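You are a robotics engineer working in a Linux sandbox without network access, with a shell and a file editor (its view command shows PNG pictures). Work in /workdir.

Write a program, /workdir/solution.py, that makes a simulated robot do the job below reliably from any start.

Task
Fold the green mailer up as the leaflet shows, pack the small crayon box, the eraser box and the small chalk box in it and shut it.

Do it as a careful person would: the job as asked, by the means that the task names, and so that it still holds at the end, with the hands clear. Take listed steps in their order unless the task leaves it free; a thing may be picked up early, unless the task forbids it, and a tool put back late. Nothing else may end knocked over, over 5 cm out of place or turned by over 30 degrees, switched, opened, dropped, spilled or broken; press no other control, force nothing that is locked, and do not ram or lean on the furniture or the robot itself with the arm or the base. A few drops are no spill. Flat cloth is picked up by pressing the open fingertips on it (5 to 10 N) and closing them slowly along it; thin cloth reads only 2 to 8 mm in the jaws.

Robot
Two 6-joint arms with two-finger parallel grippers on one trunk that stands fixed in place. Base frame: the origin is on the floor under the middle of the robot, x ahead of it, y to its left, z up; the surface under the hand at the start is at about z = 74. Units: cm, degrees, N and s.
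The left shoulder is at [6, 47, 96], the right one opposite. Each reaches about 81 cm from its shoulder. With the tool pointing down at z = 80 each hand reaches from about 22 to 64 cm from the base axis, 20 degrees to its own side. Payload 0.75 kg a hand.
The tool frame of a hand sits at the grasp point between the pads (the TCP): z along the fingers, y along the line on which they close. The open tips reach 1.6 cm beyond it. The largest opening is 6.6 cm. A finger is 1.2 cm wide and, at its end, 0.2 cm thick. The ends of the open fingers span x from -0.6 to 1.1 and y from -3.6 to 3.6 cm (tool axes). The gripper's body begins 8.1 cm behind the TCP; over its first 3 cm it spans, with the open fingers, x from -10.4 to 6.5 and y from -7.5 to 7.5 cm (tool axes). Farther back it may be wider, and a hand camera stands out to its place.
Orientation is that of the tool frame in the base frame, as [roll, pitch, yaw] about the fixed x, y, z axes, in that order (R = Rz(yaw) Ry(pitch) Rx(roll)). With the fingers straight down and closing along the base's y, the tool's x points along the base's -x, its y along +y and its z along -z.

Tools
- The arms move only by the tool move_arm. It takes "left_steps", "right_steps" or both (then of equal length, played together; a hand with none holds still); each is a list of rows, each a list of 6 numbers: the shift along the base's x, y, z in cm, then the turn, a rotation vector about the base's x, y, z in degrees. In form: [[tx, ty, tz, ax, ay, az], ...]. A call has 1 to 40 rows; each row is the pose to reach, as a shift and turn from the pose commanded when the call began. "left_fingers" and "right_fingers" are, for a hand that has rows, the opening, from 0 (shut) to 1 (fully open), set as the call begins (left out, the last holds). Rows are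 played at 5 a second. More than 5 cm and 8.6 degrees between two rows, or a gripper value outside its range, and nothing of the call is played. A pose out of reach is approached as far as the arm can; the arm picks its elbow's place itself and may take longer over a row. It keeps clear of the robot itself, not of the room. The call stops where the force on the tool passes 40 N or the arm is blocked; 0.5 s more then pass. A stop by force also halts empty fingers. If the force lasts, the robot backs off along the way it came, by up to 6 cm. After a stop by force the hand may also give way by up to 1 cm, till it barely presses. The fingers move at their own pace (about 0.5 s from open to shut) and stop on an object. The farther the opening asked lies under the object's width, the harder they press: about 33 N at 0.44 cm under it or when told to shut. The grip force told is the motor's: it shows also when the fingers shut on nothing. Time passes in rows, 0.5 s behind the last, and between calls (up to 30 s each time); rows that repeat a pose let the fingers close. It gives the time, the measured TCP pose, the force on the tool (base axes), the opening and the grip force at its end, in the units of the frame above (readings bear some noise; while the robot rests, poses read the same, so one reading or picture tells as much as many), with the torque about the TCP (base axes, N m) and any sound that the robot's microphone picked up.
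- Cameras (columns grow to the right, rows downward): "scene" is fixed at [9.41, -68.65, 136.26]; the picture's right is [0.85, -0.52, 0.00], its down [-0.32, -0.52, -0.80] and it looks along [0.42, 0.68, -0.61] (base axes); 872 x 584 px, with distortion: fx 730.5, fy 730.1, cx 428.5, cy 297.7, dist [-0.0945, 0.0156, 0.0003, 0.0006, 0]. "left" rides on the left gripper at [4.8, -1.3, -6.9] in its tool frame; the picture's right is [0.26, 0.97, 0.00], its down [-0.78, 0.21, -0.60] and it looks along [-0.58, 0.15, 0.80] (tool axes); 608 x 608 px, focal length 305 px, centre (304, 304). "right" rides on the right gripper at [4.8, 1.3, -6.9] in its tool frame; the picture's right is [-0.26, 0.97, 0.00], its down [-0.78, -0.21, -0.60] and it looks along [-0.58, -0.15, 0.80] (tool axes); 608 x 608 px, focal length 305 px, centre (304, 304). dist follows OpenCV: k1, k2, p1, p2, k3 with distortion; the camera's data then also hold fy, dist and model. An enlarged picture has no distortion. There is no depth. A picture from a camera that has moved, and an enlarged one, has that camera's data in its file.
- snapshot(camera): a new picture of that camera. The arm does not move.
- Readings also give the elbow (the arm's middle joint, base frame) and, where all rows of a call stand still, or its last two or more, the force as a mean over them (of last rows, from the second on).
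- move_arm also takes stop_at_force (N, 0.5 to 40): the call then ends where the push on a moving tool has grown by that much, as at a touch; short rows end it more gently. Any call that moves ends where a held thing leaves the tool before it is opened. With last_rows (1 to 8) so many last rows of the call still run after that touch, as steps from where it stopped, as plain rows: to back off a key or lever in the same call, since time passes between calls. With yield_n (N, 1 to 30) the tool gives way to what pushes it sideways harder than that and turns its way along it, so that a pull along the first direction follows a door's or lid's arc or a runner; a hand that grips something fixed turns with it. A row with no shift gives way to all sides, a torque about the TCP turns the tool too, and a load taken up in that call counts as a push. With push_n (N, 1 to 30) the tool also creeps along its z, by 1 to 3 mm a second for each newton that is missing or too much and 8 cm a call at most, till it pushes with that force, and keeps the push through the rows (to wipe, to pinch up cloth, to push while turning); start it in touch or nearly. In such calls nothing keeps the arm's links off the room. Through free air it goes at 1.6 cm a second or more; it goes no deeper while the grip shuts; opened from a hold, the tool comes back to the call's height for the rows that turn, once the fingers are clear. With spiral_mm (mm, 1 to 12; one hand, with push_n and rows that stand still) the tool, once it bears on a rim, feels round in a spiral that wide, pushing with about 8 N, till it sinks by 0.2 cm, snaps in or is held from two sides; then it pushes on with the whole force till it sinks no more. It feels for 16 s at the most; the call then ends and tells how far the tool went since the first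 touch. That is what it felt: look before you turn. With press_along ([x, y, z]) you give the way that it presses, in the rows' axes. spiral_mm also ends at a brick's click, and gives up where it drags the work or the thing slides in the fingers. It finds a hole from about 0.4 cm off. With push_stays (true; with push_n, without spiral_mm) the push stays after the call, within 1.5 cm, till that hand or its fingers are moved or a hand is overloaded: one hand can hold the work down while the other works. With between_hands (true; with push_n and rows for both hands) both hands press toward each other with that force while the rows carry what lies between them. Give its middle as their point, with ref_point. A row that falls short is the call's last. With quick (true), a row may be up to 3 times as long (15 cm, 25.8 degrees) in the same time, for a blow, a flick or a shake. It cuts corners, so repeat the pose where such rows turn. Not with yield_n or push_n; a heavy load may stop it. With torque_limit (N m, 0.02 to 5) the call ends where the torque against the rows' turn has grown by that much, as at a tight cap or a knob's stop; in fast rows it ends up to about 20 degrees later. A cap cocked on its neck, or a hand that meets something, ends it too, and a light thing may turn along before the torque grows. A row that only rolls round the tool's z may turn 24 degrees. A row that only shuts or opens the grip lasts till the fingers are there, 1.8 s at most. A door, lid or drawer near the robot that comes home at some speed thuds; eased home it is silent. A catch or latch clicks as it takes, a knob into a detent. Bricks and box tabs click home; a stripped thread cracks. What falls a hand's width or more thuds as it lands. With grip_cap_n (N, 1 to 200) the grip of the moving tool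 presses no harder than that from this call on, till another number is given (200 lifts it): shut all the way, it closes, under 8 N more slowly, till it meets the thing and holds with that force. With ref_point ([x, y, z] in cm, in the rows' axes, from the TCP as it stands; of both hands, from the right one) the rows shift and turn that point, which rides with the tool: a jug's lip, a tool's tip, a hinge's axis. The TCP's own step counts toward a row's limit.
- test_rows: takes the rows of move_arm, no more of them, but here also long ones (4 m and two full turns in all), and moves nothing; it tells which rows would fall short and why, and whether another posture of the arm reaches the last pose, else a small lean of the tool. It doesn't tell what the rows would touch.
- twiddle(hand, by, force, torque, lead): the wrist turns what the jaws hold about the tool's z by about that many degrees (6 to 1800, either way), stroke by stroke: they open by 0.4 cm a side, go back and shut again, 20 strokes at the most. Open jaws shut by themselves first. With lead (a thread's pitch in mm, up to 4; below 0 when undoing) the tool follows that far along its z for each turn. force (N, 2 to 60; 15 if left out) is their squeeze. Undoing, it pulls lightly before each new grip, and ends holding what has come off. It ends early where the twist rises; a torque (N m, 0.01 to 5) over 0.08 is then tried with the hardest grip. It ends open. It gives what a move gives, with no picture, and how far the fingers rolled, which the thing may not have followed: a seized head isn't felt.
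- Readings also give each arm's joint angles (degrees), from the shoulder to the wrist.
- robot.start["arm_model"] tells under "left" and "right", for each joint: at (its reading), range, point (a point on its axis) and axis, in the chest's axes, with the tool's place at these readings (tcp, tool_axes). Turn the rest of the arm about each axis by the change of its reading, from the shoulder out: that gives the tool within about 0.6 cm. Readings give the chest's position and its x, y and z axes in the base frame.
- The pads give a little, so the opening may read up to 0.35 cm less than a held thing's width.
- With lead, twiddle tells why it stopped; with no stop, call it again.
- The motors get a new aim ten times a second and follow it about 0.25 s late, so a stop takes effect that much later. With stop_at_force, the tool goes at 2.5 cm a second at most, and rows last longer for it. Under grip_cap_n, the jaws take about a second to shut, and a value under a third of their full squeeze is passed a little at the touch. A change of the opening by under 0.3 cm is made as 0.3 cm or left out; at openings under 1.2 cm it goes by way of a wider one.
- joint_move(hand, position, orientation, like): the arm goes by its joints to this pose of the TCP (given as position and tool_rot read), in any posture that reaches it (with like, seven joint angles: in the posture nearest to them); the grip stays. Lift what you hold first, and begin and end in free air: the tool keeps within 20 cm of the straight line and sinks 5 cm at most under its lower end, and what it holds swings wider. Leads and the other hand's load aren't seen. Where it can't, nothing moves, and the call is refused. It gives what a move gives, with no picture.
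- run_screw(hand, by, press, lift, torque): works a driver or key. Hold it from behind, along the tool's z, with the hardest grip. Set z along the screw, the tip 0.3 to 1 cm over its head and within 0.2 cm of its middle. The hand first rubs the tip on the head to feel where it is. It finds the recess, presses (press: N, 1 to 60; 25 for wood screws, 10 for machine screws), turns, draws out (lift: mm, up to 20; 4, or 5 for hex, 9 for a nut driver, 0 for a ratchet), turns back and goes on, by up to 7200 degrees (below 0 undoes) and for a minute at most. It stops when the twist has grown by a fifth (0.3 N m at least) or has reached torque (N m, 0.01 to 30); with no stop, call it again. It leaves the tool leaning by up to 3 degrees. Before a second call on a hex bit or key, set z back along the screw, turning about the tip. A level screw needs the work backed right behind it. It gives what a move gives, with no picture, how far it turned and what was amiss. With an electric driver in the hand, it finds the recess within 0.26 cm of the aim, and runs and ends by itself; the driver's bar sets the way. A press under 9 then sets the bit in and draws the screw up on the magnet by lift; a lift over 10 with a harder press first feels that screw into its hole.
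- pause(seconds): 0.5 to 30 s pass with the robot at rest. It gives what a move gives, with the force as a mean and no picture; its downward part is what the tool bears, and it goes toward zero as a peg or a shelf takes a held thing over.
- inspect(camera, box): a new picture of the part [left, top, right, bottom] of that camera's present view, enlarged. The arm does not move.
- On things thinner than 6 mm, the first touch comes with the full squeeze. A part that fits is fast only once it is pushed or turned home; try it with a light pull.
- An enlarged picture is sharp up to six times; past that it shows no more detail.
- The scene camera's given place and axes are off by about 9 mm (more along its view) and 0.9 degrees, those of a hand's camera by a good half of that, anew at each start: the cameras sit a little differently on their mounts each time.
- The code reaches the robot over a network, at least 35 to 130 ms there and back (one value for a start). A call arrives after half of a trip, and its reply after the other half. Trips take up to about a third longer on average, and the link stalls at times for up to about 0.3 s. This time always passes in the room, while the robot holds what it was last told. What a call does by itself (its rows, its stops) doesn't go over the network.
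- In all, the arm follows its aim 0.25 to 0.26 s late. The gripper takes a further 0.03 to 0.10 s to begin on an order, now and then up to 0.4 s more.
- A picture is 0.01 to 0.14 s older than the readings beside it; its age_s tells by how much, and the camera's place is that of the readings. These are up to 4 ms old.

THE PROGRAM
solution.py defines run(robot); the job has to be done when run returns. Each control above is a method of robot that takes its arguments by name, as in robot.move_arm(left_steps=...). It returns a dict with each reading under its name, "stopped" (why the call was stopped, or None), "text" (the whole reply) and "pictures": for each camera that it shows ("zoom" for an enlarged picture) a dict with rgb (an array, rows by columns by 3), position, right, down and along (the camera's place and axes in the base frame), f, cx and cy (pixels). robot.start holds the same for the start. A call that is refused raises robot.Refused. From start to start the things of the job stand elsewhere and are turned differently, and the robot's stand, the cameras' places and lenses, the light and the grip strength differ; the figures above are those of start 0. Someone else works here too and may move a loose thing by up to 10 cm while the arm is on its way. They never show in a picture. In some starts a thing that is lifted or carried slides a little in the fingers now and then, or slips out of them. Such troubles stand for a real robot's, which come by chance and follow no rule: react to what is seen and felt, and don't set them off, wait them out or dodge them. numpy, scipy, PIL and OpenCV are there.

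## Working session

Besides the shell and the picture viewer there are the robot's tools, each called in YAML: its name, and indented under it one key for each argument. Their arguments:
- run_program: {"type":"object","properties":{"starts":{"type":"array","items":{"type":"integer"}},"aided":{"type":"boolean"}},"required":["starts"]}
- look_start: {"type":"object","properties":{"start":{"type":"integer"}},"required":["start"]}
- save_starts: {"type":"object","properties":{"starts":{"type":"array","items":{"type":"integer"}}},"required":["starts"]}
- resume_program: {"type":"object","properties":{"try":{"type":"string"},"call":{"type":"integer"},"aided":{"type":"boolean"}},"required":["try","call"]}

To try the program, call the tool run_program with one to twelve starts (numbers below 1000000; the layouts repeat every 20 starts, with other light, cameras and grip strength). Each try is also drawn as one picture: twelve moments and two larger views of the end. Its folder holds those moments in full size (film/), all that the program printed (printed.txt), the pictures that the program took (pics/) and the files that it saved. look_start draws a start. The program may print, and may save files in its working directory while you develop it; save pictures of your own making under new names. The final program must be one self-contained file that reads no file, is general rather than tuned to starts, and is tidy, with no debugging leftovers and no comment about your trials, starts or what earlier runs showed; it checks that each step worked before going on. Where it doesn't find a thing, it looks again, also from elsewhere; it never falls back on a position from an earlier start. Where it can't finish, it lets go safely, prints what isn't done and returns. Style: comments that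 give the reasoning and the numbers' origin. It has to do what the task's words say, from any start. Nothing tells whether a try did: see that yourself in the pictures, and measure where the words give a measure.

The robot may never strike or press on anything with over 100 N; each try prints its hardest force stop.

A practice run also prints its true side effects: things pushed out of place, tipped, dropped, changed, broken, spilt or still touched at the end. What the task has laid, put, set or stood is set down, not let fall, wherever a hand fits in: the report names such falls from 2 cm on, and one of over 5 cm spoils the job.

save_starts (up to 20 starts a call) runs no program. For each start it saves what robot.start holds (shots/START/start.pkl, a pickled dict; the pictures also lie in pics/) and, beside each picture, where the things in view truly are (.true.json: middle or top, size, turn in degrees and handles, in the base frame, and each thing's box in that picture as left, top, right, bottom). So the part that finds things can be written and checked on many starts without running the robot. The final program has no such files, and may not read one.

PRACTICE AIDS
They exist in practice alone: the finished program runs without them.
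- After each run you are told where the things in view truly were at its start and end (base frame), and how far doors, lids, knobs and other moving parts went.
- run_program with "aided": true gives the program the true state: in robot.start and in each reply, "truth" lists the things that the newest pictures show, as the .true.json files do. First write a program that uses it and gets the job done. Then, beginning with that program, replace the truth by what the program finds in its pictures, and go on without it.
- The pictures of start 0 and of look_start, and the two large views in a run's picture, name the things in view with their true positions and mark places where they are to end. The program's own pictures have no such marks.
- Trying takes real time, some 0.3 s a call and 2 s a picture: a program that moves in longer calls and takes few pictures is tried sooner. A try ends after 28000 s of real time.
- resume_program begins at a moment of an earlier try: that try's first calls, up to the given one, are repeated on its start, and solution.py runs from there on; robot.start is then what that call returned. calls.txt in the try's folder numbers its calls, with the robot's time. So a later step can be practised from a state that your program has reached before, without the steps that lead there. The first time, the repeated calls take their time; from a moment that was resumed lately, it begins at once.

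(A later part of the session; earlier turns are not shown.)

View /workdir/pics/m.png

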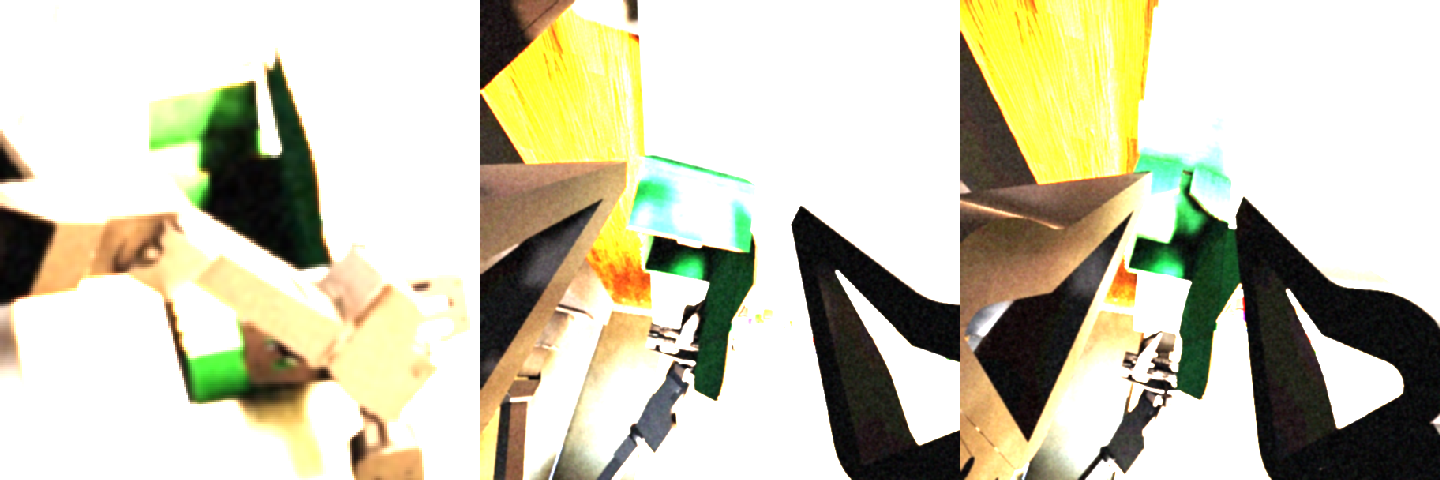

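```bash
cd /workdir; wc -l src/*.py dev/*.py; cat src/a_geometry.py src/b_mailer.py
```

```text
   146 src/a_geometry.py
   100 src/b_mailer.py
   281 src/c_vision.py
   143 src/d_hands.py
   109 src/e_rig.py
    78 src/f_survey.py
   158 src/g_work.py
   197 src/h_walls.py
   162 src/i_sides.py
    84 src/j_items.py
   196 src/k_pack.py
   134 src/l_close.py
    59 src/z_run.py
    14 dev/allmap.py
    19 dev/cal1.py
    33 dev/cal2.py
    11 dev/col.py
    41 dev/dv.py
     6 dev/ed.py
    73 dev/ex.py
    36 dev/fing.py
    21 dev/fing2.py
    60 dev/fit.py
    31 dev/kin.py
    23 dev/lag.py
    20 dev/lay.py
    40 dev/lib0.py
    36 dev/lk.py
    77 dev/model.py
    16 dev/mont.py
    22 dev/rect.py
    36 dev/rect2.py
    85 dev/shape.py
    13 dev/t_find.py
    19 dev/t_items.py
    14 dev/top.py
    27 dev/top2.py
    16 dev/vw.py
  2636 total
import re
from collections import namedtuple
from copy import copy

import cv2
import numpy as np
from scipy.ndimage import binary_opening, map_coordinates
from scipy.optimize import least_squares, minimize

# ----------------------------------------------------------------------------------------------
# Poses (cm, degrees) and the arms' kinematics
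# ----------------------------------------------------------------------------------------------

TABLE = 74.0
SIDE = {"left": 1, "right": -1}
OTHER = {"left": "right", "right": "left"}
FULL_OPENING = 6.6


def vec(*x):
    return np.array(x, float)


def unit(v):
    v = np.asarray(v, float)
    return v / (np.linalg.norm(v) + 1e-12)


def rot(v):
    return cv2.Rodrigues(np.radians(np.asarray(v, float)))[0]


def rotvec(R):
    """Rotation vector in degrees (OpenCV's own rounds small turns to nothing)."""
    v = vec(R[2, 1] - R[1, 2], R[0, 2] - R[2, 0], R[1, 0] - R[0, 1]) / 2
    s, c = np.linalg.norm(v), (np.trace(R) - 1) / 2
    if c < -0.99:
        return np.degrees(cv2.Rodrigues(R)[0].ravel())
    return np.degrees(v * (np.arctan2(s, c) / s if s > 1e-9 else 1.0))


def rx(a):
    return rot([a, 0, 0])


def ry(a):
    return rot([0, a, 0])


def rz(a):
    return rot([0, 0, a])


def wrap(a):
    return (a + 180) % 360 - 180


def sin(a):
    return np.sin(np.radians(a))


def cos(a):
    return np.cos(np.radians(a))


class Pose:
    """A place p and axes R; `a @ b` chains poses, `a(points)` carries points over."""

    def __init__(self, p=(0, 0, 0), R=None):
        self.p = np.array(p, float)
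        self.R = np.eye(3) if R is None else R

    def __matmul__(self, other):
        return Pose(self.p + self.R @ other.p, self.R @ other.R)

    def __call__(self, points):
        return np.asarray(points, float) @ self.R.T + self.p

    def inv(self):
        return Pose(-self.R.T @ self.p, self.R.T)

    def shifted(self, *d):
        return Pose(self.p + np.ravel(d), self.R)

    def toward(self, other, t):
        return Pose(self.p + t * (other.p - self.p), rot(t * rotvec(other.R @ self.R.T)) @ self.R)

    def gap(self, other):
        return np.linalg.norm(other.p - self.p), np.linalg.norm(rotvec(other.R @ self.R.T))

    @property
    def yaw(self):
        return np.degrees(np.arctan2(self.R[1, 0], self.R[0, 0]))


def near(a, b, distance, angle):
    return np.all(np.less(a.gap(b), (distance, angle)))


def nudge(x):
    return Pose(x[:3], rot(x[3:6]))


DOWN = np.diag([-1.0, 1.0, -1.0])

# Link lengths and joint ranges are those of robot.start["arm_model"]: the upper arm goes 30 cm up
# and 6 cm ahead, the forearm is 30 cm long, the TCP lies 20 cm beyond the wrist.
UPPER_ARM = vec(6, 0, 30)
FOREARM, HAND = 30.0, 20.0
TOOL_AXES = ry(90)


def shoulder(side):
    return vec(6, 47 * SIDE[side], 96)


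def forward(side, q):
    """TCP pose for the six joint angles; the left arm's yaw and roll joints are mirrored."""
    m = -SIDE[side]
    R = rz(m * q[0]) @ ry(q[1])
    p = shoulder(side) + R @ UPPER_ARM
    R = R @ ry(q[2] - 90) @ rx(m * q[3])
    p = p + R[:, 0] * FOREARM
    R = R @ ry(q[4]) @ rx(m * q[5])
    return Pose(p + R[:, 0] * HAND, R @ TOOL_AXES)


def wrist_distance(side, pose):
    return np.linalg.norm(pose.p - HAND * pose.R[:, 2] - shoulder(side))


def inverse(side, pose):
    """Joint angles for a TCP pose, elbow up and wrist bent downward; stretched if out of reach."""
    m = -SIDE[side]
    w = pose.p - HAND * pose.R[:, 2] - shoulder(side)
    a, d = np.linalg.norm(UPPER_ARM), np.linalg.norm(w)
    crank = np.degrees(np.arctan2(UPPER_ARM[0], UPPER_ARM[2]))
    at_shoulder = np.degrees(np.arccos(np.clip((a * a + d * d - FOREARM ** 2) / (2 * a * d), -1, 1)))
    at_elbow = np.degrees(np.arccos(np.clip((a * a + FOREARM ** 2 - d * d) / (2 * a * FOREARM), -1, 1)))
    q0 = np.degrees(np.arctan2(w[1], w[0]))
    q1 = 90 - np.degrees(np.arctan2(w[2], np.hypot(w[0], w[1]))) - at_shoulder - crank
    q2 = 180 - at_elbow + crank
    W = (rz(q0) @ ry(q1 + q2 - 90)).T @ pose.R @ TOOL_AXES.T
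    q3, q4, q5 = np.degrees([np.arctan2(W[1, 0], -W[2, 0]), np.arccos(np.clip(W[0, 0], -1, 1)),
                             np.arctan2(W[0, 1], W[0, 2])])
    return vec(m * q0, q1, q2, m * q3, q4, m * q5)
from a_geometry import *

# ----------------------------------------------------------------------------------------------
# The mailer: rigid panels on creases
# ----------------------------------------------------------------------------------------------
# The die cut was measured on rectified pictures of the flat blank. Mailer axes: origin in the
# middle of the bottom, x to the right, y toward the lid, z up. L and R are the sides x < 0, x > 0.

CARD = 0.28


def die_cut():
    panels = {}

    def add(name, parent, pivot, axis, outline):
        a = np.array(outline, float)
        if np.sum(a[:, 0] * np.roll(a[:, 1], -1) - a[:, 1] * np.roll(a[:, 0], -1)) < 0:
            a = a[::-1]
        panels[name] = dict(parent=parent, pivot=vec(*pivot, 0), axis=vec(*axis, 0), outline=a)

    def both(half):
        return half + [(-x, y) for x, y in half[::-1] if x]

    add("bottom", None, (0, 0), (1, 0), both([(9.3, -5.15), (9.3, 5.15)]))
    add("front", "bottom", (0, -5.15), (-1, 0),
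        both([(0, -9.78), (0.6, -9.93), (1.0, -10.35), (1.12, -10.84), (9.0, -10.84), (9.0, -5.15)]))
    add("back", "bottom", (0, 5.15), (1, 0), both([(9.0, 5.15), (9.0, 10.96)]))
    add("lid", "back", (0, 10.96), (1, 0), both([(8.26, 10.96), (8.26, 20.93)]))
    add("tuck", "lid", (0, 20.93), (1, 0),
        both([(7.78, 20.93), (7.78, 23.9), (7.62, 24.7), (7.2, 25.38), (6.48, 25.9), (5.65, 26.07)]))
    ear = [(9.0, 5.47), (13.33, 5.47), (13.73, 5.9), (13.73, 9.08), (11.27, 10.52), (9.0, 10.66)]
    wing = [(8.26, 11.24), (9.0, 11.33), (9.82, 11.67), (10.56, 12.18), (11.51, 13.11), (12.56, 14.51),
            (13.14, 15.47), (13.14, 18.5), (8.26, 20.25)]
    for end, s in (("L", -1), ("R", 1)):
        for name, parent, outline in (
                ("earF", "front", [(x, -y) for x, y in ear]),
                ("earB", "back", ear),
                ("outer", "bottom", [(9.3, -5.15), (10, -5.27), (15.14, -5.27), (15.14, 5.27), (10, 5.27), (9.3, 5.15)]),
                ("top", "outer" + end, [(15.14, -4.85), (15.81, -4.83), (15.81, 4.83), (15.14, 4.85)]),
                ("inner", "top" + end, [(15.81, -4.83), (21.35, -4.54), (21.35, 4.54), (15.81, 4.83)]),
                ("wing", "lid", wing)):
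            add(name + end, parent, (s * outline[0][0], 0), (0, -s), [(s * x, y) for x, y in outline])
    return panels


PANELS = die_cut()
NAMES = list(PANELS)


def folded(angles):
    """For each panel, the pose that takes its flat coordinates to the mailer's at these crease angles."""
    poses = {}
    for name, panel in PANELS.items():
        R = rot(panel["axis"] * angles.get(name, 0.0))
        turn = Pose(panel["pivot"] - R @ panel["pivot"], R)
        poses[name] = poses[panel["parent"]] @ turn if panel["parent"] else turn
    return poses


def within(outline, xy):
    x, y = xy[:, :1], xy[:, 1:2]
    a, b = outline, np.roll(outline, -1, 0)
    crossing = (b[:, 0] - a[:, 0]) * (y - a[:, 1]) / (b[:, 1] - a[:, 1] + 1e-12) + a[:, 0]
    return (((a[:, 1] > y) != (b[:, 1] > y)) & (x < crossing)).sum(1) % 2 == 1


def ray_hits(poses, eye, rays):
    """How far along each ray (1 = its end) each panel is met; inf where it is missed."""
    hits = np.full((len(rays), len(NAMES)), np.inf)
    for i, name in enumerate(NAMES):
        o, d = poses[name].inv()(eye), rays @ poses[name].R
        s = -o[2] / np.where(np.abs(d[:, 2]) < 1e-9, 1e-9, d[:, 2])
        met = (s > 0) & within(PANELS[name]["outline"], o[:2] + s[:, None] * d[:, :2])
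        hits[met, i] = s[met]
    return hits


def edge_samples(step):
    """Rows of (panel number, x, y, direction) along all panel edges."""
    rows = []
    for i, name in enumerate(NAMES):
        a = PANELS[name]["outline"]
        for p, q in zip(a, np.roll(a, -1, 0)):
            n = int(round(np.linalg.norm(q - p) / step))
            rows += [[i, *(p + (q - p) * (k + 0.5) / n), *unit(q - p)] for k in range(n)]
    return np.array(rows)


def carried_by():
    """[i, j] is true where crease j moves panel i."""
    table = np.zeros((len(NAMES), len(NAMES)), bool)
    for i, name in enumerate(NAMES):
        while PANELS[name]["parent"]:
            table[i, NAMES.index(name)] = True
            name = PANELS[name]["parent"]
    return table


EDGES = edge_samples(0.4)
CARRIED = carried_by()
```

```bash
cd /workdir; cat src/c_vision.py
```

```text
from b_mailer import *

# ----------------------------------------------------------------------------------------------
# Pictures
# ----------------------------------------------------------------------------------------------

SHRINK = 4


class View:
    """A picture with its camera's pose (x right, y down, z ahead)."""

    def __init__(self, picture):
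        u, _, v = np.linalg.svd(np.array([picture["right"], picture["down"], picture["along"]], float).T)
        self.pose = Pose(picture["position"], u @ v)
        self.f = vec(picture["f"], picture.get("fy", picture["f"]))
        self.centre = vec(picture["cx"], picture["cy"]) - 0.5
        self.dist = picture.get("dist")
        self.rgb = np.asarray(picture["rgb"])
        # The tint is the log ratio of red and of blue to green; the 12 grey levels keep the grain of
        # dark parts out of it. `green` is about 0.4 on the card and about 0 on the table in any light.
        soft = cv2.GaussianBlur(self.rgb.astype(np.float32), (0, 0), 0.7)
        self.tint = np.log((soft[..., ::2] + 12) / (soft[..., 1:2] + 12))
        self.green = -self.tint.max(2)
        self.bright = soft.max(2)
        self.not_green = self.rgb[..., ::2].mean(2, dtype=np.float32)
        # +1 on card, -1 where there is surely none, 0 on dark things: the robot may hide card there.
        self.vote = np.where(self.green > 0.2, 1, np.where((self.green < 0.1) & (self.bright > 90), -1, 0)).astype(np.float32)
        self.coarse = cv2.resize(self.vote, None, fx=1 / SHRINK, fy=1 / SHRINK, interpolation=cv2.INTER_AREA)

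    def depth(self, points):
        return (points - self.pose.p) @ self.pose.R[:, 2]

    def project(self, points):
        d = (points - self.pose.p) @ self.pose.R
        xy = d[..., :2] / np.maximum(d[..., 2:], 1e-3)
        if self.dist is not None:
            r2 = np.minimum(np.sum(xy * xy, -1, keepdims=True), 1.5)
            xy = xy * (1 + self.dist[0] * r2 + self.dist[1] * r2 * r2)
        return xy * self.f + self.centre

    def shows(self, points, rim=4):
        uv = self.project(points)
        size = vec(*self.rgb.shape[1::-1])
        return (self.depth(points) > 2) & np.all((uv > rim) & (uv < size - 1 - rim), -1)


def sample(image, uv, outside=0.0):
    return map_coordinates(image, [uv[..., 1], uv[..., 0]], order=1, cval=outside)


def sharpest_rise(image, uv, normal, offset):
    """Sub-pixel place of the rise in `image` within 2.5 px of the offset along the normal."""
    e = np.arange(-2.5, 2.6, 0.5)
    profile = sample(image, uv[:, None] + (offset[:, None] + e)[..., None] * normal[:, None])
    rise = np.maximum(np.diff(profile, axis=1), 0) ** 2 + 1e-6
    return offset + rise @ (e[1:] - 0.25) / rise.sum(1)


def contour(view, poses):
    """Points on the panels' edges as the view sees them: panel, place, pixel, outward normal in the
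    picture, and how far along the ray just outside of the edge another panel lies (1 = at the edge)."""
    panel = EDGES[:, 0].astype(int)
    R = np.array([poses[n].R for n in NAMES])[panel]
    P = np.einsum("nij,nj->ni", R[:, :, :2], EDGES[:, 1:3]) + np.array([poses[n].p for n in NAMES])[panel]
    along = np.einsum("nij,nj->ni", R[:, :, :2], EDGES[:, 3:5])
    out = np.cross(along, P - view.pose.p)
    out *= (np.sign(np.sum(out * np.cross(along, R[:, :, 2]), 1)) / np.linalg.norm(out, axis=1))[:, None]
    P = P + R[:, :, 2] * (CARD / 2 * np.sign(np.sum(out * R[:, :, 2], 1)))[:, None]
    seen = view.shows(P)
    panel, P, along, out = panel[seen], P[seen], along[seen], out[seen]
    uv = view.project(P)
    normal = (view.project(P + 0.01 * along) - uv)[:, ::-1] * [1, -1]
    outward = np.sign(np.sum(normal * (view.project(P + 0.01 * out) - uv), 1))
    normal *= (outward / (np.linalg.norm(normal, axis=1) + 1e-12))[:, None]
    hits = ray_hits(poses, view.pose.p, P + 0.3 * out - view.pose.p)
    hits[np.arange(len(P)), panel] = np.inf
    return panel, P, uv, normal, hits.min(1, initial=np.inf)


def overlap(views, pose, angles):
    """The sum of the views' votes inside the mailer's silhouette: a coarse but far-reaching measure of fit."""
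    panels = [(pose @ p)(np.pad(PANELS[n]["outline"], ((0, 0), (0, 1)))) for n, p in folded(angles).items()]
    total = 0.0
    for view in views:
        mask = np.zeros(view.coarse.shape, np.uint8)
        for P in panels:
            d = view.depth(P) - 1
            if d.min() < 0:
                P = [c for p, q, a, b in zip(P, np.roll(P, -1, 0), d, np.roll(d, -1))
                     for c in [p] * int(a > 0) + [p + (q - p) * a / (a - b + 1e-9)] * int(a * b < 0)]
            if len(P) > 2:
                uv = (view.project(np.array(P)) + 0.5) / SHRINK - 0.5
                cv2.fillPoly(mask, [np.round(uv * 16).astype(np.int32)], 1, shift=4)
        total += view.coarse[mask > 0].sum()
    return total


def seek_outline(view, uv, normal, reach):
    """Offsets along the normals to where green gives way to something lit that is not green.
    Dark things don't count: they may be a finger in front of the card."""
    step = 0.5 if reach < 8 else 1.0
    s = np.arange(-reach - 4, reach + 4.01, step)
    k = int(3 / step)
    line = uv[:, None] + s[None, :, None] * normal[:, None]
    green, bright = sample(view.green, line), sample(view.bright, line)
    card = np.cumsum(np.clip((green - 0.1) / 0.15, 0, 1), 1)
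    behind = np.cumsum(np.clip((0.25 - green) / 0.15, 0, 1) * np.clip((bright - 45) / 25, 0, 1), 1)
    j = np.arange(k, len(s) - k - 1)
    score = np.minimum(card[:, j] - card[:, j - k], behind[:, j + k] - behind[:, j]) / k
    best = np.argmax(score - 0.3 * np.abs(s[j]) / reach, 1)
    found = score[np.arange(len(uv)), best] > 0.6
    return sharpest_rise(view.not_green, uv, normal, s[j][best] + step / 2), found


class Fit:
    """Draws the model onto the green outline in some views, by Gauss-Newton steps with a narrowing search.
    Unknown are the mailer's pose, a correction of each camera and the named creases; the `doubt`s
    are their standard deviations beforehand (cm, degrees)."""

    def __init__(self, views, pose, angles, doubt, camera_doubt, crease_doubt=None, reaches=(24, 16, 10, 6, 4, 3)):
        self.views, self.pose, self.angles = views, pose, dict(angles)
        self.creases = list(crease_doubt or {})
        spread = np.r_[doubt, np.tile(np.repeat(camera_doubt, 3), len(views)), [crease_doubt[n] for n in self.creases]]
        prior = np.diag(1 / spread ** 2)
        x = np.zeros(len(spread))
        for reach in reaches:
            J, r, self.panel, self.against = self.measure(reach)
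            scale = max(0.7, reach / 5)
            dx = np.zeros(len(x))
            for widen in (3, 2, 1, 1, 1):
                # Neighbouring edge points share their errors, so each counts as twice as noisy.
                w = 1 / (1 + ((r - J @ dx) / (scale * widen)) ** 2) / (2 * scale) ** 2
                information = (J * w[:, None]).T @ J + prior
                dx = np.linalg.solve(information, J.T @ (w * r) - prior @ x)
            x += dx
            self.apply(dx)
        self.covariance = np.linalg.inv(information)
        self.panel = self.panel[np.abs(r - J @ dx) < 1.5]
        self.support = len(self.panel)
        self.agreement = self.support / (self.support + len(self.against) + 1)
        sd = np.sqrt(np.diag(self.covariance))
        self.pose_sd = sd[:6]
        self.crease_sd = dict(zip(self.creases, sd[len(sd) - len(self.creases):]))

    def measure(self, reach):
        """Derivatives, offsets and panels of the edge points found, and the panels of those that the picture denies."""
        poses = {n: self.pose @ p for n, p in folded(self.angles).items()}
        first_crease = 6 + 6 * len(self.views)
        rows, offsets, panels, against = [], [], [], []
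        for k, view in enumerate(self.views):
            panel, P, uv, normal, behind = contour(view, poses)
            offset, found = seek_outline(view, uv, normal, reach)
            use = found & np.isinf(behind)
            wrong = (sample(view.vote, uv - 4 * normal) < 0) | (sample(view.vote, uv + 4 * normal) > 0)
            against.append(panel[wrong & ~found & np.isinf(behind)])
            panel, P, uv, normal = panel[use], P[use], uv[use], normal[use]
            G = np.stack([np.sum((view.project(P + 0.01 * e) - uv) * normal, 1) / 0.01 for e in np.eye(3)], 1)
            J = np.zeros((len(P), first_crease + len(self.creases)))
            J[:, :6] = np.c_[G, np.radians(np.cross(P - self.pose.p, G))]
            J[:, 6 + 6 * k:12 + 6 * k] = -np.c_[G, np.radians(np.cross(P - view.pose.p, G))]
            for i, name in enumerate(self.creases):
                swing = np.cross(poses[name].R @ PANELS[name]["axis"], P - poses[name](PANELS[name]["pivot"]))
                J[:, first_crease + i] = CARRIED[panel, NAMES.index(name)] * np.radians(np.sum(swing * G, 1))
            rows.append(J)
            offsets.append(offset[use])
            panels.append(panel)
        return np.vstack(rows), np.concatenate(offsets), np.concatenate(panels), np.concatenate(against)

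    def apply(self, dx):
        def moved(pose, d):
            return Pose(pose.p + d[:3], rot(d[3:6]) @ pose.R)

        self.pose = moved(self.pose, dx)
        for k, view in enumerate(self.views):
            view.pose = moved(view.pose, dx[6 + 6 * k:])
        for name, d in zip(self.creases, dx[6 + 6 * len(self.views):]):
            self.angles[name] = self.angles.get(name, 0.0) + d


def on_table(x, y, yaw):
    return Pose((x, y, TABLE + CARD / 2), rz(yaw))


def climb(views, pose, angles, creases):
    """Pattern search for the best overlap, over the pose on the table and the named creases. Each cm
    and degree of change has its price, so that what the views don't show stays as it was believed."""
    price = np.r_[8, 8, 2, np.full(len(creases), 0.5)]

    def state(x):
        return on_table(*pose.p[:2] + x[:2], pose.yaw + x[2]), {**angles, **{n: angles[n] + d for n, d in zip(creases, x[3:])}}

    def score(x):
        return overlap(views, *state(x)) - price @ np.abs(x)

    x = np.zeros(len(price))
    best = score(x)
    for size in (4, 4, 2, 2, 1, 1, 0.5):
        for i in range(len(x))[::-1]:
            if i >= 3 and size == 4:
                values = np.arange(0, 111, 10) - angles[creases[i - 3]]
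            else:
                values = x[i] + vec(-2, -1, 1, 2) * size * (1 if i < 2 else 4)
            for value in values:
                trial = np.r_[x[:i], value, x[i + 1:]]
                if (s := score(trial)) > best:
                    x, best = trial, s
    return state(x)


def match(views, votes, height, outlines, yaws):
    """Lays the views' votes (+1 for, -1 against) on a 0.5 cm map at that height and tries the outlines
    on it everywhere. Returns the best pose, and the share of the outlines that had a vote for it."""
    cell, x0, y0 = 0.5, -15.0, -85.0
    half = int(np.linalg.norm(np.vstack(outlines), axis=1).max() / cell) + 4
    Y, X = np.meshgrid(np.arange(y0, 75, cell), np.arange(x0, 100, cell))
    P = np.stack([X, Y, np.full_like(X, height)], -1)
    # At a grazing angle, upright things would smear far over the map.
    steep = [np.linalg.norm(P - v.pose.p, axis=2) < 2.5 * (v.pose.p[2] - height) for v in views]
    laid = np.array([ok * v.shows(P) * sample(vote, v.project(P)) for v, vote, ok in zip(views, votes, steep)], np.float32)
    total, best = np.clip(laid.sum(0), -1, 1), (-np.inf,)
    for yaw in yaws:
        shape = np.zeros((2 * half + 1, 2 * half + 1), np.uint8)
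        for outline in outlines:
            corners = (outline @ rz(yaw)[:2, :2].T / cell + half)[:, ::-1]
            cv2.fillPoly(shape, [np.round(corners * 16).astype(np.int32)], 1, shift=4)
        rim = cv2.dilate(shape, np.ones((9, 9), np.uint8)) - shape
        _, score, _, (j, i) = cv2.minMaxLoc(cv2.matchTemplate(total, shape - np.float32(0.5) * rim, cv2.TM_CCORR))
        if score > best[0]:
            share = np.mean(laid[:, i:i + len(shape), j:j + len(shape)].max(0)[shape > 0] > 0)
            best = (score, on_table(x0 + (i + half) * cell, y0 + (j + half) * cell, yaw), share)
    return best[1:]


def find_blank(views):
    votes = [np.where(v.green > 0.22, 1.0, -1.0 * (v.bright > 70)) for v in views]
    return match(views, votes, TABLE + CARD, [p["outline"] for p in PANELS.values()], range(-180, 180, 4))


def find_fingertips(views, tip, opening):
    """Corrects `tip`, the fingertips' pose in a hand camera's frame, on the open fingers' outline.
    The fingers are what stays dark in all views while the room behind them changes."""
    view = views[0]
    image = np.max([v.bright for v in views], 0)
    table = np.median(image[:200])
    t = np.linspace(0.15, 0.9, 14)[:, None]
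    points, along, middle = [], [], []
    for s in (-1, 1):
        # Outline edges of a finger, triangulated from pictures at several openings: the 1 cm wide
        # end, and the first 2 cm of the inner far edge and of the outer near edge.
        for a, b in (((0.5, 0, 0), (-0.5, 0, 0)), ((-0.5, 0, 0), (-1.28, 0.21, -2)), ((0.46, 0.09, 0), (0.83, 0.94, -2))):
            a, b = ((vec(*c) + [0, opening / 2, 0]) * [1, s, 1] for c in (a, b))
            points.append(a + t * (b - a))
            along.append(np.tile(unit(b - a), (len(t), 1)))
            middle.append(np.tile(vec(0, s * (opening / 2 + 0.3), -1.2), (len(t), 1)))
    points, along, middle = np.vstack(points), np.vstack(along), np.vstack(middle)

    def pixels(pose, P):
        d = pose(P)
        return d[:, :2] / d[:, 2:] * view.f + view.centre

    x = np.zeros(6)
    for reach in (18, 12, 8, 5, 3):
        pose = tip @ nudge(x)
        uv = pixels(pose, points)
        normal = (pixels(pose, points + 0.01 * along) - uv)[:, ::-1] * [1, -1]
        normal *= (np.sign(np.sum(normal * (uv - pixels(pose, middle)), 1)) / np.linalg.norm(normal, axis=1))[:, None]
        s = np.arange(-reach - 3, reach + 3.1)
        lit = np.clip((sample(image, uv[:, None] + s[None, :, None] * normal[:, None]) / table - 0.4) / 0.3, 0, 1)
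        rise = lit[:, 4:] - lit[:, :-4]
        best = np.argmax(rise - 0.3 * np.abs(s[2:-2]) / reach, 1)
        found = rise[np.arange(len(uv)), best] > 0.5
        edge = uv + sharpest_rise(image, uv, normal, s[2:-2][best])[:, None] * normal

        def misfit(x):
            off = np.sum((pixels(tip @ nudge(x), points) - edge) * normal, 1)[found]
            return np.r_[off / max(1.0, reach / 5), x[:3] / 1.0, x[3:] / 0.4]

        result = least_squares(misfit, x, loss="soft_l1")
        x = result.x
    return tip @ nudge(x), np.sum(np.abs(result.fun[:-6]) < 1.5) / len(points)
```

```bash
cd /workdir; cat src/d_hands.py src/e_rig.py src/f_survey.py
```

```text
from c_vision import *

# ----------------------------------------------------------------------------------------------
# The hands: where they truly are, and how to get them where they should be
# ----------------------------------------------------------------------------------------------
# All planning is done for the "tip" pose: the tool's axes, with the origin in the middle between
# the very ends of the fingers.

NOMINAL_TIP = Pose((0.35, 0, 1.7))

# The ends of the fingers' rail, the camera, and the bracket opposite to it.
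GRIPPER_CORNERS = np.array([(x, y, -9.3) for x in (-2.8, 2) for y in (-7.5, 7.5)] + [(6.1, 0, -9.6), (-11.5, 0, -12)])

# Standard deviations of what differs anew at each start: joint zeros (degrees), the arm's foot and
# the camera's mount (cm, degrees).
ERROR_SPREAD = np.r_[[1.0, 1.0, 1.0, 2.5, 2.5, 3.0], [0.6] * 3, [0.4] * 3, [0.6] * 3, [0.6] * 3]


def give(side, q):
    """How far each joint sags under the arm's weight, and how far friction makes it trail its command
    (degrees; fitted to commands and readings). The shoulder's grow with the arm's overhang."""
    overhang = np.linalg.norm((forward(side, q)((0, 0, -11)) - shoulder(side))[:2]) / 50
    return vec(0, 1.4 * overhang, 0.41, 0, 0, 0), vec(0.34, 0.06 + 0.7 * overhang, 0.46, 0.13, 0.1, 0.32)


class Hand:
    """Commands lead the joints by what they sag and trail. The commanded pose, which the robot doesn't
    tell, and a factor on the friction are learnt from the readings."""

    def __init__(self, side, reply):
        self.side = side
        self.errors = np.zeros(len(ERROR_SPREAD))
        self.take(reply)
        self.mount = self.reading.inv() @ View(reply["pictures"][side]).pose
        self.tip_in_camera = self.mount.inv() @ NOMINAL_TIP
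        self.friction = 1.0
        self.doubt = np.diag([0] * 6 + [0.2]) ** 2
        self.halted()

    def take(self, reply):
        roll, pitch, yaw = reply[self.side + "_tool_rot"]
        self.reading = Pose(reply[self.side + "_position"], rz(yaw) @ ry(pitch) @ rx(roll))
        self.joints = inverse(self.side, self.reading)
        self.opening = reply[self.side + "_grip_width"]
        self.force = vec(*reply.get(self.side + "_mean force", reply[self.side + "_force"]))

    def foot(self, errors):
        at = Pose(shoulder(self.side))
        return at @ nudge(errors[6:12]) @ at.inv()

    def camera_at(self, joints, errors=None):
        e = self.errors if errors is None else errors
        return self.foot(e) @ forward(self.side, joints + e[:6]) @ self.mount @ nudge(e[12:])

    @property
    def tip(self):
        return self.camera_at(self.joints) @ self.tip_in_camera

    def tool_for(self, tip):
        return self.foot(self.errors).inv() @ tip @ (self.mount @ nudge(self.errors[12:]) @ self.tip_in_camera).inv()

    def joints_for(self, tip):
        return inverse(self.side, self.tool_for(tip)) - self.errors[:6]

    def swing(self, start, goal):
        """Waypoints on the way that the joints take by themselves: it turns the wrist the way that it can."""
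        a, b = self.joints_for(start), self.joints_for(goal)
        n = 1 + int(np.abs(b - a).max() / 30)
        return [Pose(start.toward(goal, k / n).p, (self.camera_at(a + (b - a) * k / n) @ self.tip_in_camera).R)
                for k in range(1, n + 1)]

    def reaches(self, tip):
        """Short of the stretched elbow (60.6 cm), of the straight wrist, of the rolls' stops and of
        the robot's platform, which ends at x = 17 and z = 83."""
        q, (x, _, z) = self.joints_for(tip), tip(GRIPPER_CORNERS).T
        return (wrist_distance(self.side, self.tool_for(tip)) < 59 and q[1] < 66 and 14 < q[4] < 122
                and max(abs(q[3]), abs(q[5])) < 170 and np.all((x > 18.7) | (z > 84.7)))

    def depth(self, force):
        """How far below a thing the aim has to lie to press on it with that force. The soft shoulder
        gives 36 N a cm with the hand 32 cm out, and a quarter of that twice as far out."""
        return force * np.sum((self.aim.p - shoulder(self.side))[:2] ** 2) / 36000

    def rows(self, tips):
        """The rows of a call that takes the tip through `tips`, which count as commanded from now on."""
        before, first, rows = self.joints_for(self.aim), self.command, []
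        for tip in tips:
            q = self.joints_for(tip)
            sag, play = give(self.side, q)
            self.lead = np.clip(self.lead + (q - before) / 0.08, -1, 1)
            self.command = forward(self.side, q - sag + self.lead * play * self.friction)
            rows.append([*map(float, self.command.p - first.p), *map(float, rotvec(self.command.R @ first.R.T))])
            before = q
        way = vec(1, 0.3) @ self.aim.gap(tips[-1])
        self.doubt += np.diag(vec(1, 1, 1.5, 2, 2, 2, 0.2) * (0.025 + 0.002 * way)) ** 2
        self.aim = tips[-1]
        return rows

    def learn(self):
        """At rest in free air: a Kalman step on how far the reading is from the expected one."""
        def apart(a, b):
            return np.r_[a.p - b.p, rotvec(b.R.T @ a.R)]

        q = self.joints_for(self.aim)
        sag, play = give(self.side, q)
        expected = forward(self.side, q)
        H = np.c_[np.eye(6), apart(forward(self.side, q - np.trunc(self.lead) * play), expected)]
        gain = self.doubt @ H.T @ np.linalg.inv(H @ self.doubt @ H.T + np.diag([0.07] * 3 + [0.25] * 3) ** 2)
        x = gain @ apart(self.reading, expected)
        self.doubt -= gain @ H @ self.doubt
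        self.command = Pose(self.command.p + x[:3], self.command.R @ rot(x[3:6]))
        self.friction = np.clip(self.friction + x[6], 0.5, 1.6)
        self.aim = self.tip

    def halted(self):
        """After a stop the command is anchored anew, so that it holds the hand where it has got to."""
        self.command = forward(self.side, self.joints - give(self.side, self.joints)[0])
        self.aim, self.lead = self.tip, np.zeros(6)
        self.doubt += np.diag([0.5] * 3 + [0.7] * 3 + [0]) ** 2


def calibrate(hands, sightings, blank):
    """Least squares for both arms' errors and the blank's pose. A sighting is (side, joint readings,
    the camera's pose over the blank as the picture gives it, weights of that pose)."""
    n = len(ERROR_SPREAD)
    sides = list(hands)

    def split(x):
        return {s: x[3 + i * n:3 + (i + 1) * n] for i, s in enumerate(sides)}

    def misfit(x):
        errors, over = split(x), on_table(*x[:3]).inv()
        out = [e / ERROR_SPREAD for e in errors.values()]
        for side, joints, seen, weights in sightings:
            camera = over @ hands[side].camera_at(joints, errors[side])
            out.append(weights @ np.r_[camera.p - seen.p, rotvec(camera.R @ seen.R.T)])
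        return np.concatenate(out)

    start = np.r_[blank.p[:2], blank.yaw, np.concatenate([hands[s].errors for s in sides])]
    result = least_squares(misfit, start, loss="soft_l1", f_scale=2.0, max_nfev=25)
    for side, errors in split(result.x).items():
        hands[side].errors = errors
    return on_table(*result.x[:3])
from d_hands import *

# ----------------------------------------------------------------------------------------------
# Moving and looking
# ----------------------------------------------------------------------------------------------


class Trouble(Exception):
    """A step did not work."""


def check(condition, complaint):
    if not condition:
        raise Trouble(complaint)


def attitude(along, camera_side):
    """Tool axes with the fingers pointing `along` and the hand's camera toward `camera_side`."""
    z = unit(along)
    x = unit(np.asarray(camera_side, float) - z * (z @ np.asarray(camera_side, float)))
    return np.c_[x, np.cross(z, x), z]


def backed(pose, distance):
    return pose @ Pose((0, 0, -distance))


def strides(length, step, first, last):
    """Shares of a leg done after each row. A path ends slowly, or the joints would coast on."""
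    for n in range(1, 1000):
        k = np.arange(n)
        d = np.min([np.full(n, step), 1.2 + 1.2 * k if first else k + step, 0.35 + 0.7 * k[::-1] if last else k + step], 0)
        if d.sum() >= length:
            return np.cumsum(d) / d.sum()


class Rig:
    def __init__(self, robot):
        self.robot = robot
        self.hands = {side: Hand(side, robot.start) for side in SIDE}
        self.scene = View(robot.start["pictures"]["scene"]).pose
        self.holding = {}
        self.heard = ""

    def call(self, name, **arguments):
        try:
            reply = getattr(self.robot, name)(**arguments)
        except self.robot.Refused as refusal:
            raise Trouble(f"{name} was refused: {refusal}") from None
        if "left_position" in reply:
            for hand in self.hands.values():
                hand.take(reply)
        self.heard += "".join(line for line in reply.get("text", "").splitlines() if line.startswith("heard"))
        return reply

    def move(self, paths, fingers=None, step=4.0, free=False, rest=0, **options):
        """Takes the hands' tips through their waypoints ({side: [poses]}) at `step` cm a row, then
        lets `rest` rows pass. `free` says that they end touching nothing."""
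        paths = {s: p if isinstance(p, list) else [p] for s, p in paths.items()}
        legs = max(map(len, paths.values()))
        paths = {s: [self.hands[s].aim] * (1 + legs - len(p)) + p for s, p in paths.items()}
        tips = {s: [] for s in paths}
        for k in range(legs):
            # A row may go 5 cm or turn 8.6 degrees.
            length = np.max([p[k].gap(p[k + 1]) * vec(1, 5 / 8.6) for p in paths.values()])
            for s, p in paths.items():
                tips[s] += [p[k].toward(p[k + 1], t) for t in strides(length, step, k == 0, k == legs - 1)]
        tips = {s: t + t[-1:] * rest for s, t in tips.items()}
        grips = {s + "_fingers": float(np.clip(w / FULL_OPENING, 0, 1)) for s, w in (fingers or {}).items()}
        for _ in range(10):
            if any(tips.values()):
                tips = self.play(tips, {**grips, **options})
        check(not any(tips.values()), "the hands keep being stopped on their way")
        for s in paths if free else ():
            self.hands[s].learn()

    def play(self, tips, options):
        """One call of at most 40 rows; returns the tip poses that are still to do."""
        before = {s: dict(vars(self.hands[s])) for s in tips}
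        try:
            reply = self.call("move_arm", **{s + "_steps": self.hands[s].rows(t[:40]) for s, t in tips.items()}, **options)
        except Trouble:
            for s in tips:
                vars(self.hands[s]).update(before[s])
            raise
        stopped, count = reply["stopped"], len(next(iter(tips.values())))
        short = re.search(r"\(row (\d+):.*?short by ([\d.]+) cm and ([\d.]+) degrees", reply["text"])
        if not stopped and not short:
            return {s: t[40:] for s, t in tips.items()}
        ways = {s: tips.get(s, [self.hands[s].aim] * count) for s in (SIDE if stopped else tips)}
        for s in ways:
            self.hands[s].halted()
        if stopped:
            # Card that slides off a pushing finger counts as a lost load too: both hands then take up their ways again.
            lost = re.search(r"row (\d+) \((\w+) hand\): the held thing left", stopped)
            check(lost and lost[2] not in self.holding, stopped)
            done = int(lost[1]) - 1
        else:
            # A row that falls short ends the call. If little is missing, the hands go on with the rows beyond it.
            check(float(short[2]) < 1.5 and float(short[3]) < 8, "a pose is out of reach")
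            done = last = int(short[1]) - 1
            while done < count and all(near(t[done], t[last], 1.5, 4) for t in ways.values()):
                done += 1
        return {s: [self.hands[s].aim.toward(t[done], k) for k in (0.33, 0.67)] + t[done:] for s, t in ways.items() if done < count}

    def view(self, camera):
        view = View(self.call("snapshot", camera=camera)["pictures"][camera])
        view.pose = self.scene if camera == "scene" else self.hands[camera].camera_at(self.hands[camera].joints)
        return view
from e_rig import *

# ----------------------------------------------------------------------------------------------
# Finding the blank, and learning the arms' errors on it
# ----------------------------------------------------------------------------------------------

FLAT_DOUBT = (2, 2, 0.01, 0.01, 0.01, 3)


def park(side):
    """High up and out of the other arm's way."""
    return Pose((27, 33 * SIDE[side], 102), DOWN)


def survey_poses(hand, centre):
    """Views of the blank that work all three wrist joints: (turn about the vertical, lean toward the
    hand's own side, lean toward the robot, height)."""
    s = SIDE[hand.side]
    for turn, lean, back, height in ((0, 10, 0, 22), (-45, 15, -15, 15), (-90, 30, 0, 14), (-20, 50, -10, 12),
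                                     (0, 30, 25, 14), (45, 25, 10, 12), (90, 25, 0, 14), (30, 15, -15, 17)):
        for more in range(0, 40, 3):
            R = rx(-s * min(lean + more, 55)) @ ry(-back) @ rz(s * turn) @ DOWN
            sight = R @ (-0.35, 0, 0.93)
            p = centre + sight / sight[2] * height + (0, 0.4 * s * more, 0)
            pose = Pose((np.clip(p[0], 27, 44), *p[1:]), R)
            if hand.reaches(pose):
                yield pose
                break


def sight_blank(view, blank, doubt):
    """The camera's pose over the blank, and its weights; None if too little of the outline fits."""
    fit = Fit([view], blank, {}, [1e-3] * 6, doubt, reaches=(48, 32, 24, 16, 10, 6, 4, 3) if doubt[1] > 1 else (16, 10, 6, 4, 3))
    if fit.support < 60 or fit.agreement < 0.6:
        return None
    turn = np.kron(np.eye(2), blank.R.T)
    # What the arm's model leaves unexplained is about 0.05 cm and 0.1 degrees.
    covariance = turn @ fit.covariance[6:12, 6:12] @ turn.T + np.diag([0.05] * 3 + [0.1] * 3) ** 2
    return blank.inv() @ view.pose, np.linalg.inv(np.linalg.cholesky(covariance))


def survey(rig):
    """Returns the blank's pose; the hands and the scene camera then know their errors."""
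    rig.move({s: [rig.hands[s].aim.shifted(0, 0, max(0, 100 - rig.hands[s].aim.p[2])), park(s)] for s in SIDE},
             fingers=dict.fromkeys(SIDE, FULL_OPENING), free=True)
    scene = rig.view("scene")
    blank, share = find_blank([scene])
    if share < 0.6:
        views = [scene]
        for side in SIDE:
            rig.move({side: Pose((40, 18 * SIDE[side], 106), ry(-15) @ DOWN)}, free=True)
            views.append(rig.view(side))
            rig.move({side: park(side)}, free=True)
        blank, share = find_blank(views)
    check(share > 0.5, "the flat mailer was not found")
    sightings = []
    for side in ("right", "left"):
        hand, views = rig.hands[side], []
        for pose in list(survey_poses(hand, blank((0, 4, 0)))):
            rig.move({side: pose}, free=True)
            views.append(rig.view(side))
            known = sum(s[0] == side for s in sightings)
            seen = sight_blank(views[-1], blank, (2, 4) if known < 3 else (0.7, 1))
            if seen:
                sightings.append((side, hand.joints, *seen))
                blank = calibrate(rig.hands, sightings, blank)
            hand.aim = hand.tip
        hand.tip_in_camera, share = find_fingertips(views, (hand.mount @ nudge(hand.errors[12:])).inv() @ NOMINAL_TIP, hand.opening)
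        hand.aim = hand.tip
        log(side, "views", len(views), sum(s[0] == side for s in sightings), "fingers", share, (hand.mount @ nudge(hand.errors[12:]) @ hand.tip_in_camera).p, "errors", hand.errors)
        rig.move({side: park(side)}, free=True)
        check(sum(s[0] == side for s in sightings) >= 4 and share > 0.4, f"the {side} hand's camera could not be gauged")
    check(sight_blank(scene, blank, (1.0, 1.01)), "the scene camera could not be gauged")
    rig.scene = scene.pose
    again = Fit([rig.view("scene")], blank, {}, FLAT_DOUBT, (0.01, 0.01))
    log("blank", blank.p, blank.yaw, "again", again.agreement, again.pose.gap(blank))
    check(again.agreement > 0.7 and near(again.pose, blank, 0.3, 1), "the mailer was moved meanwhile")
    return blank
```

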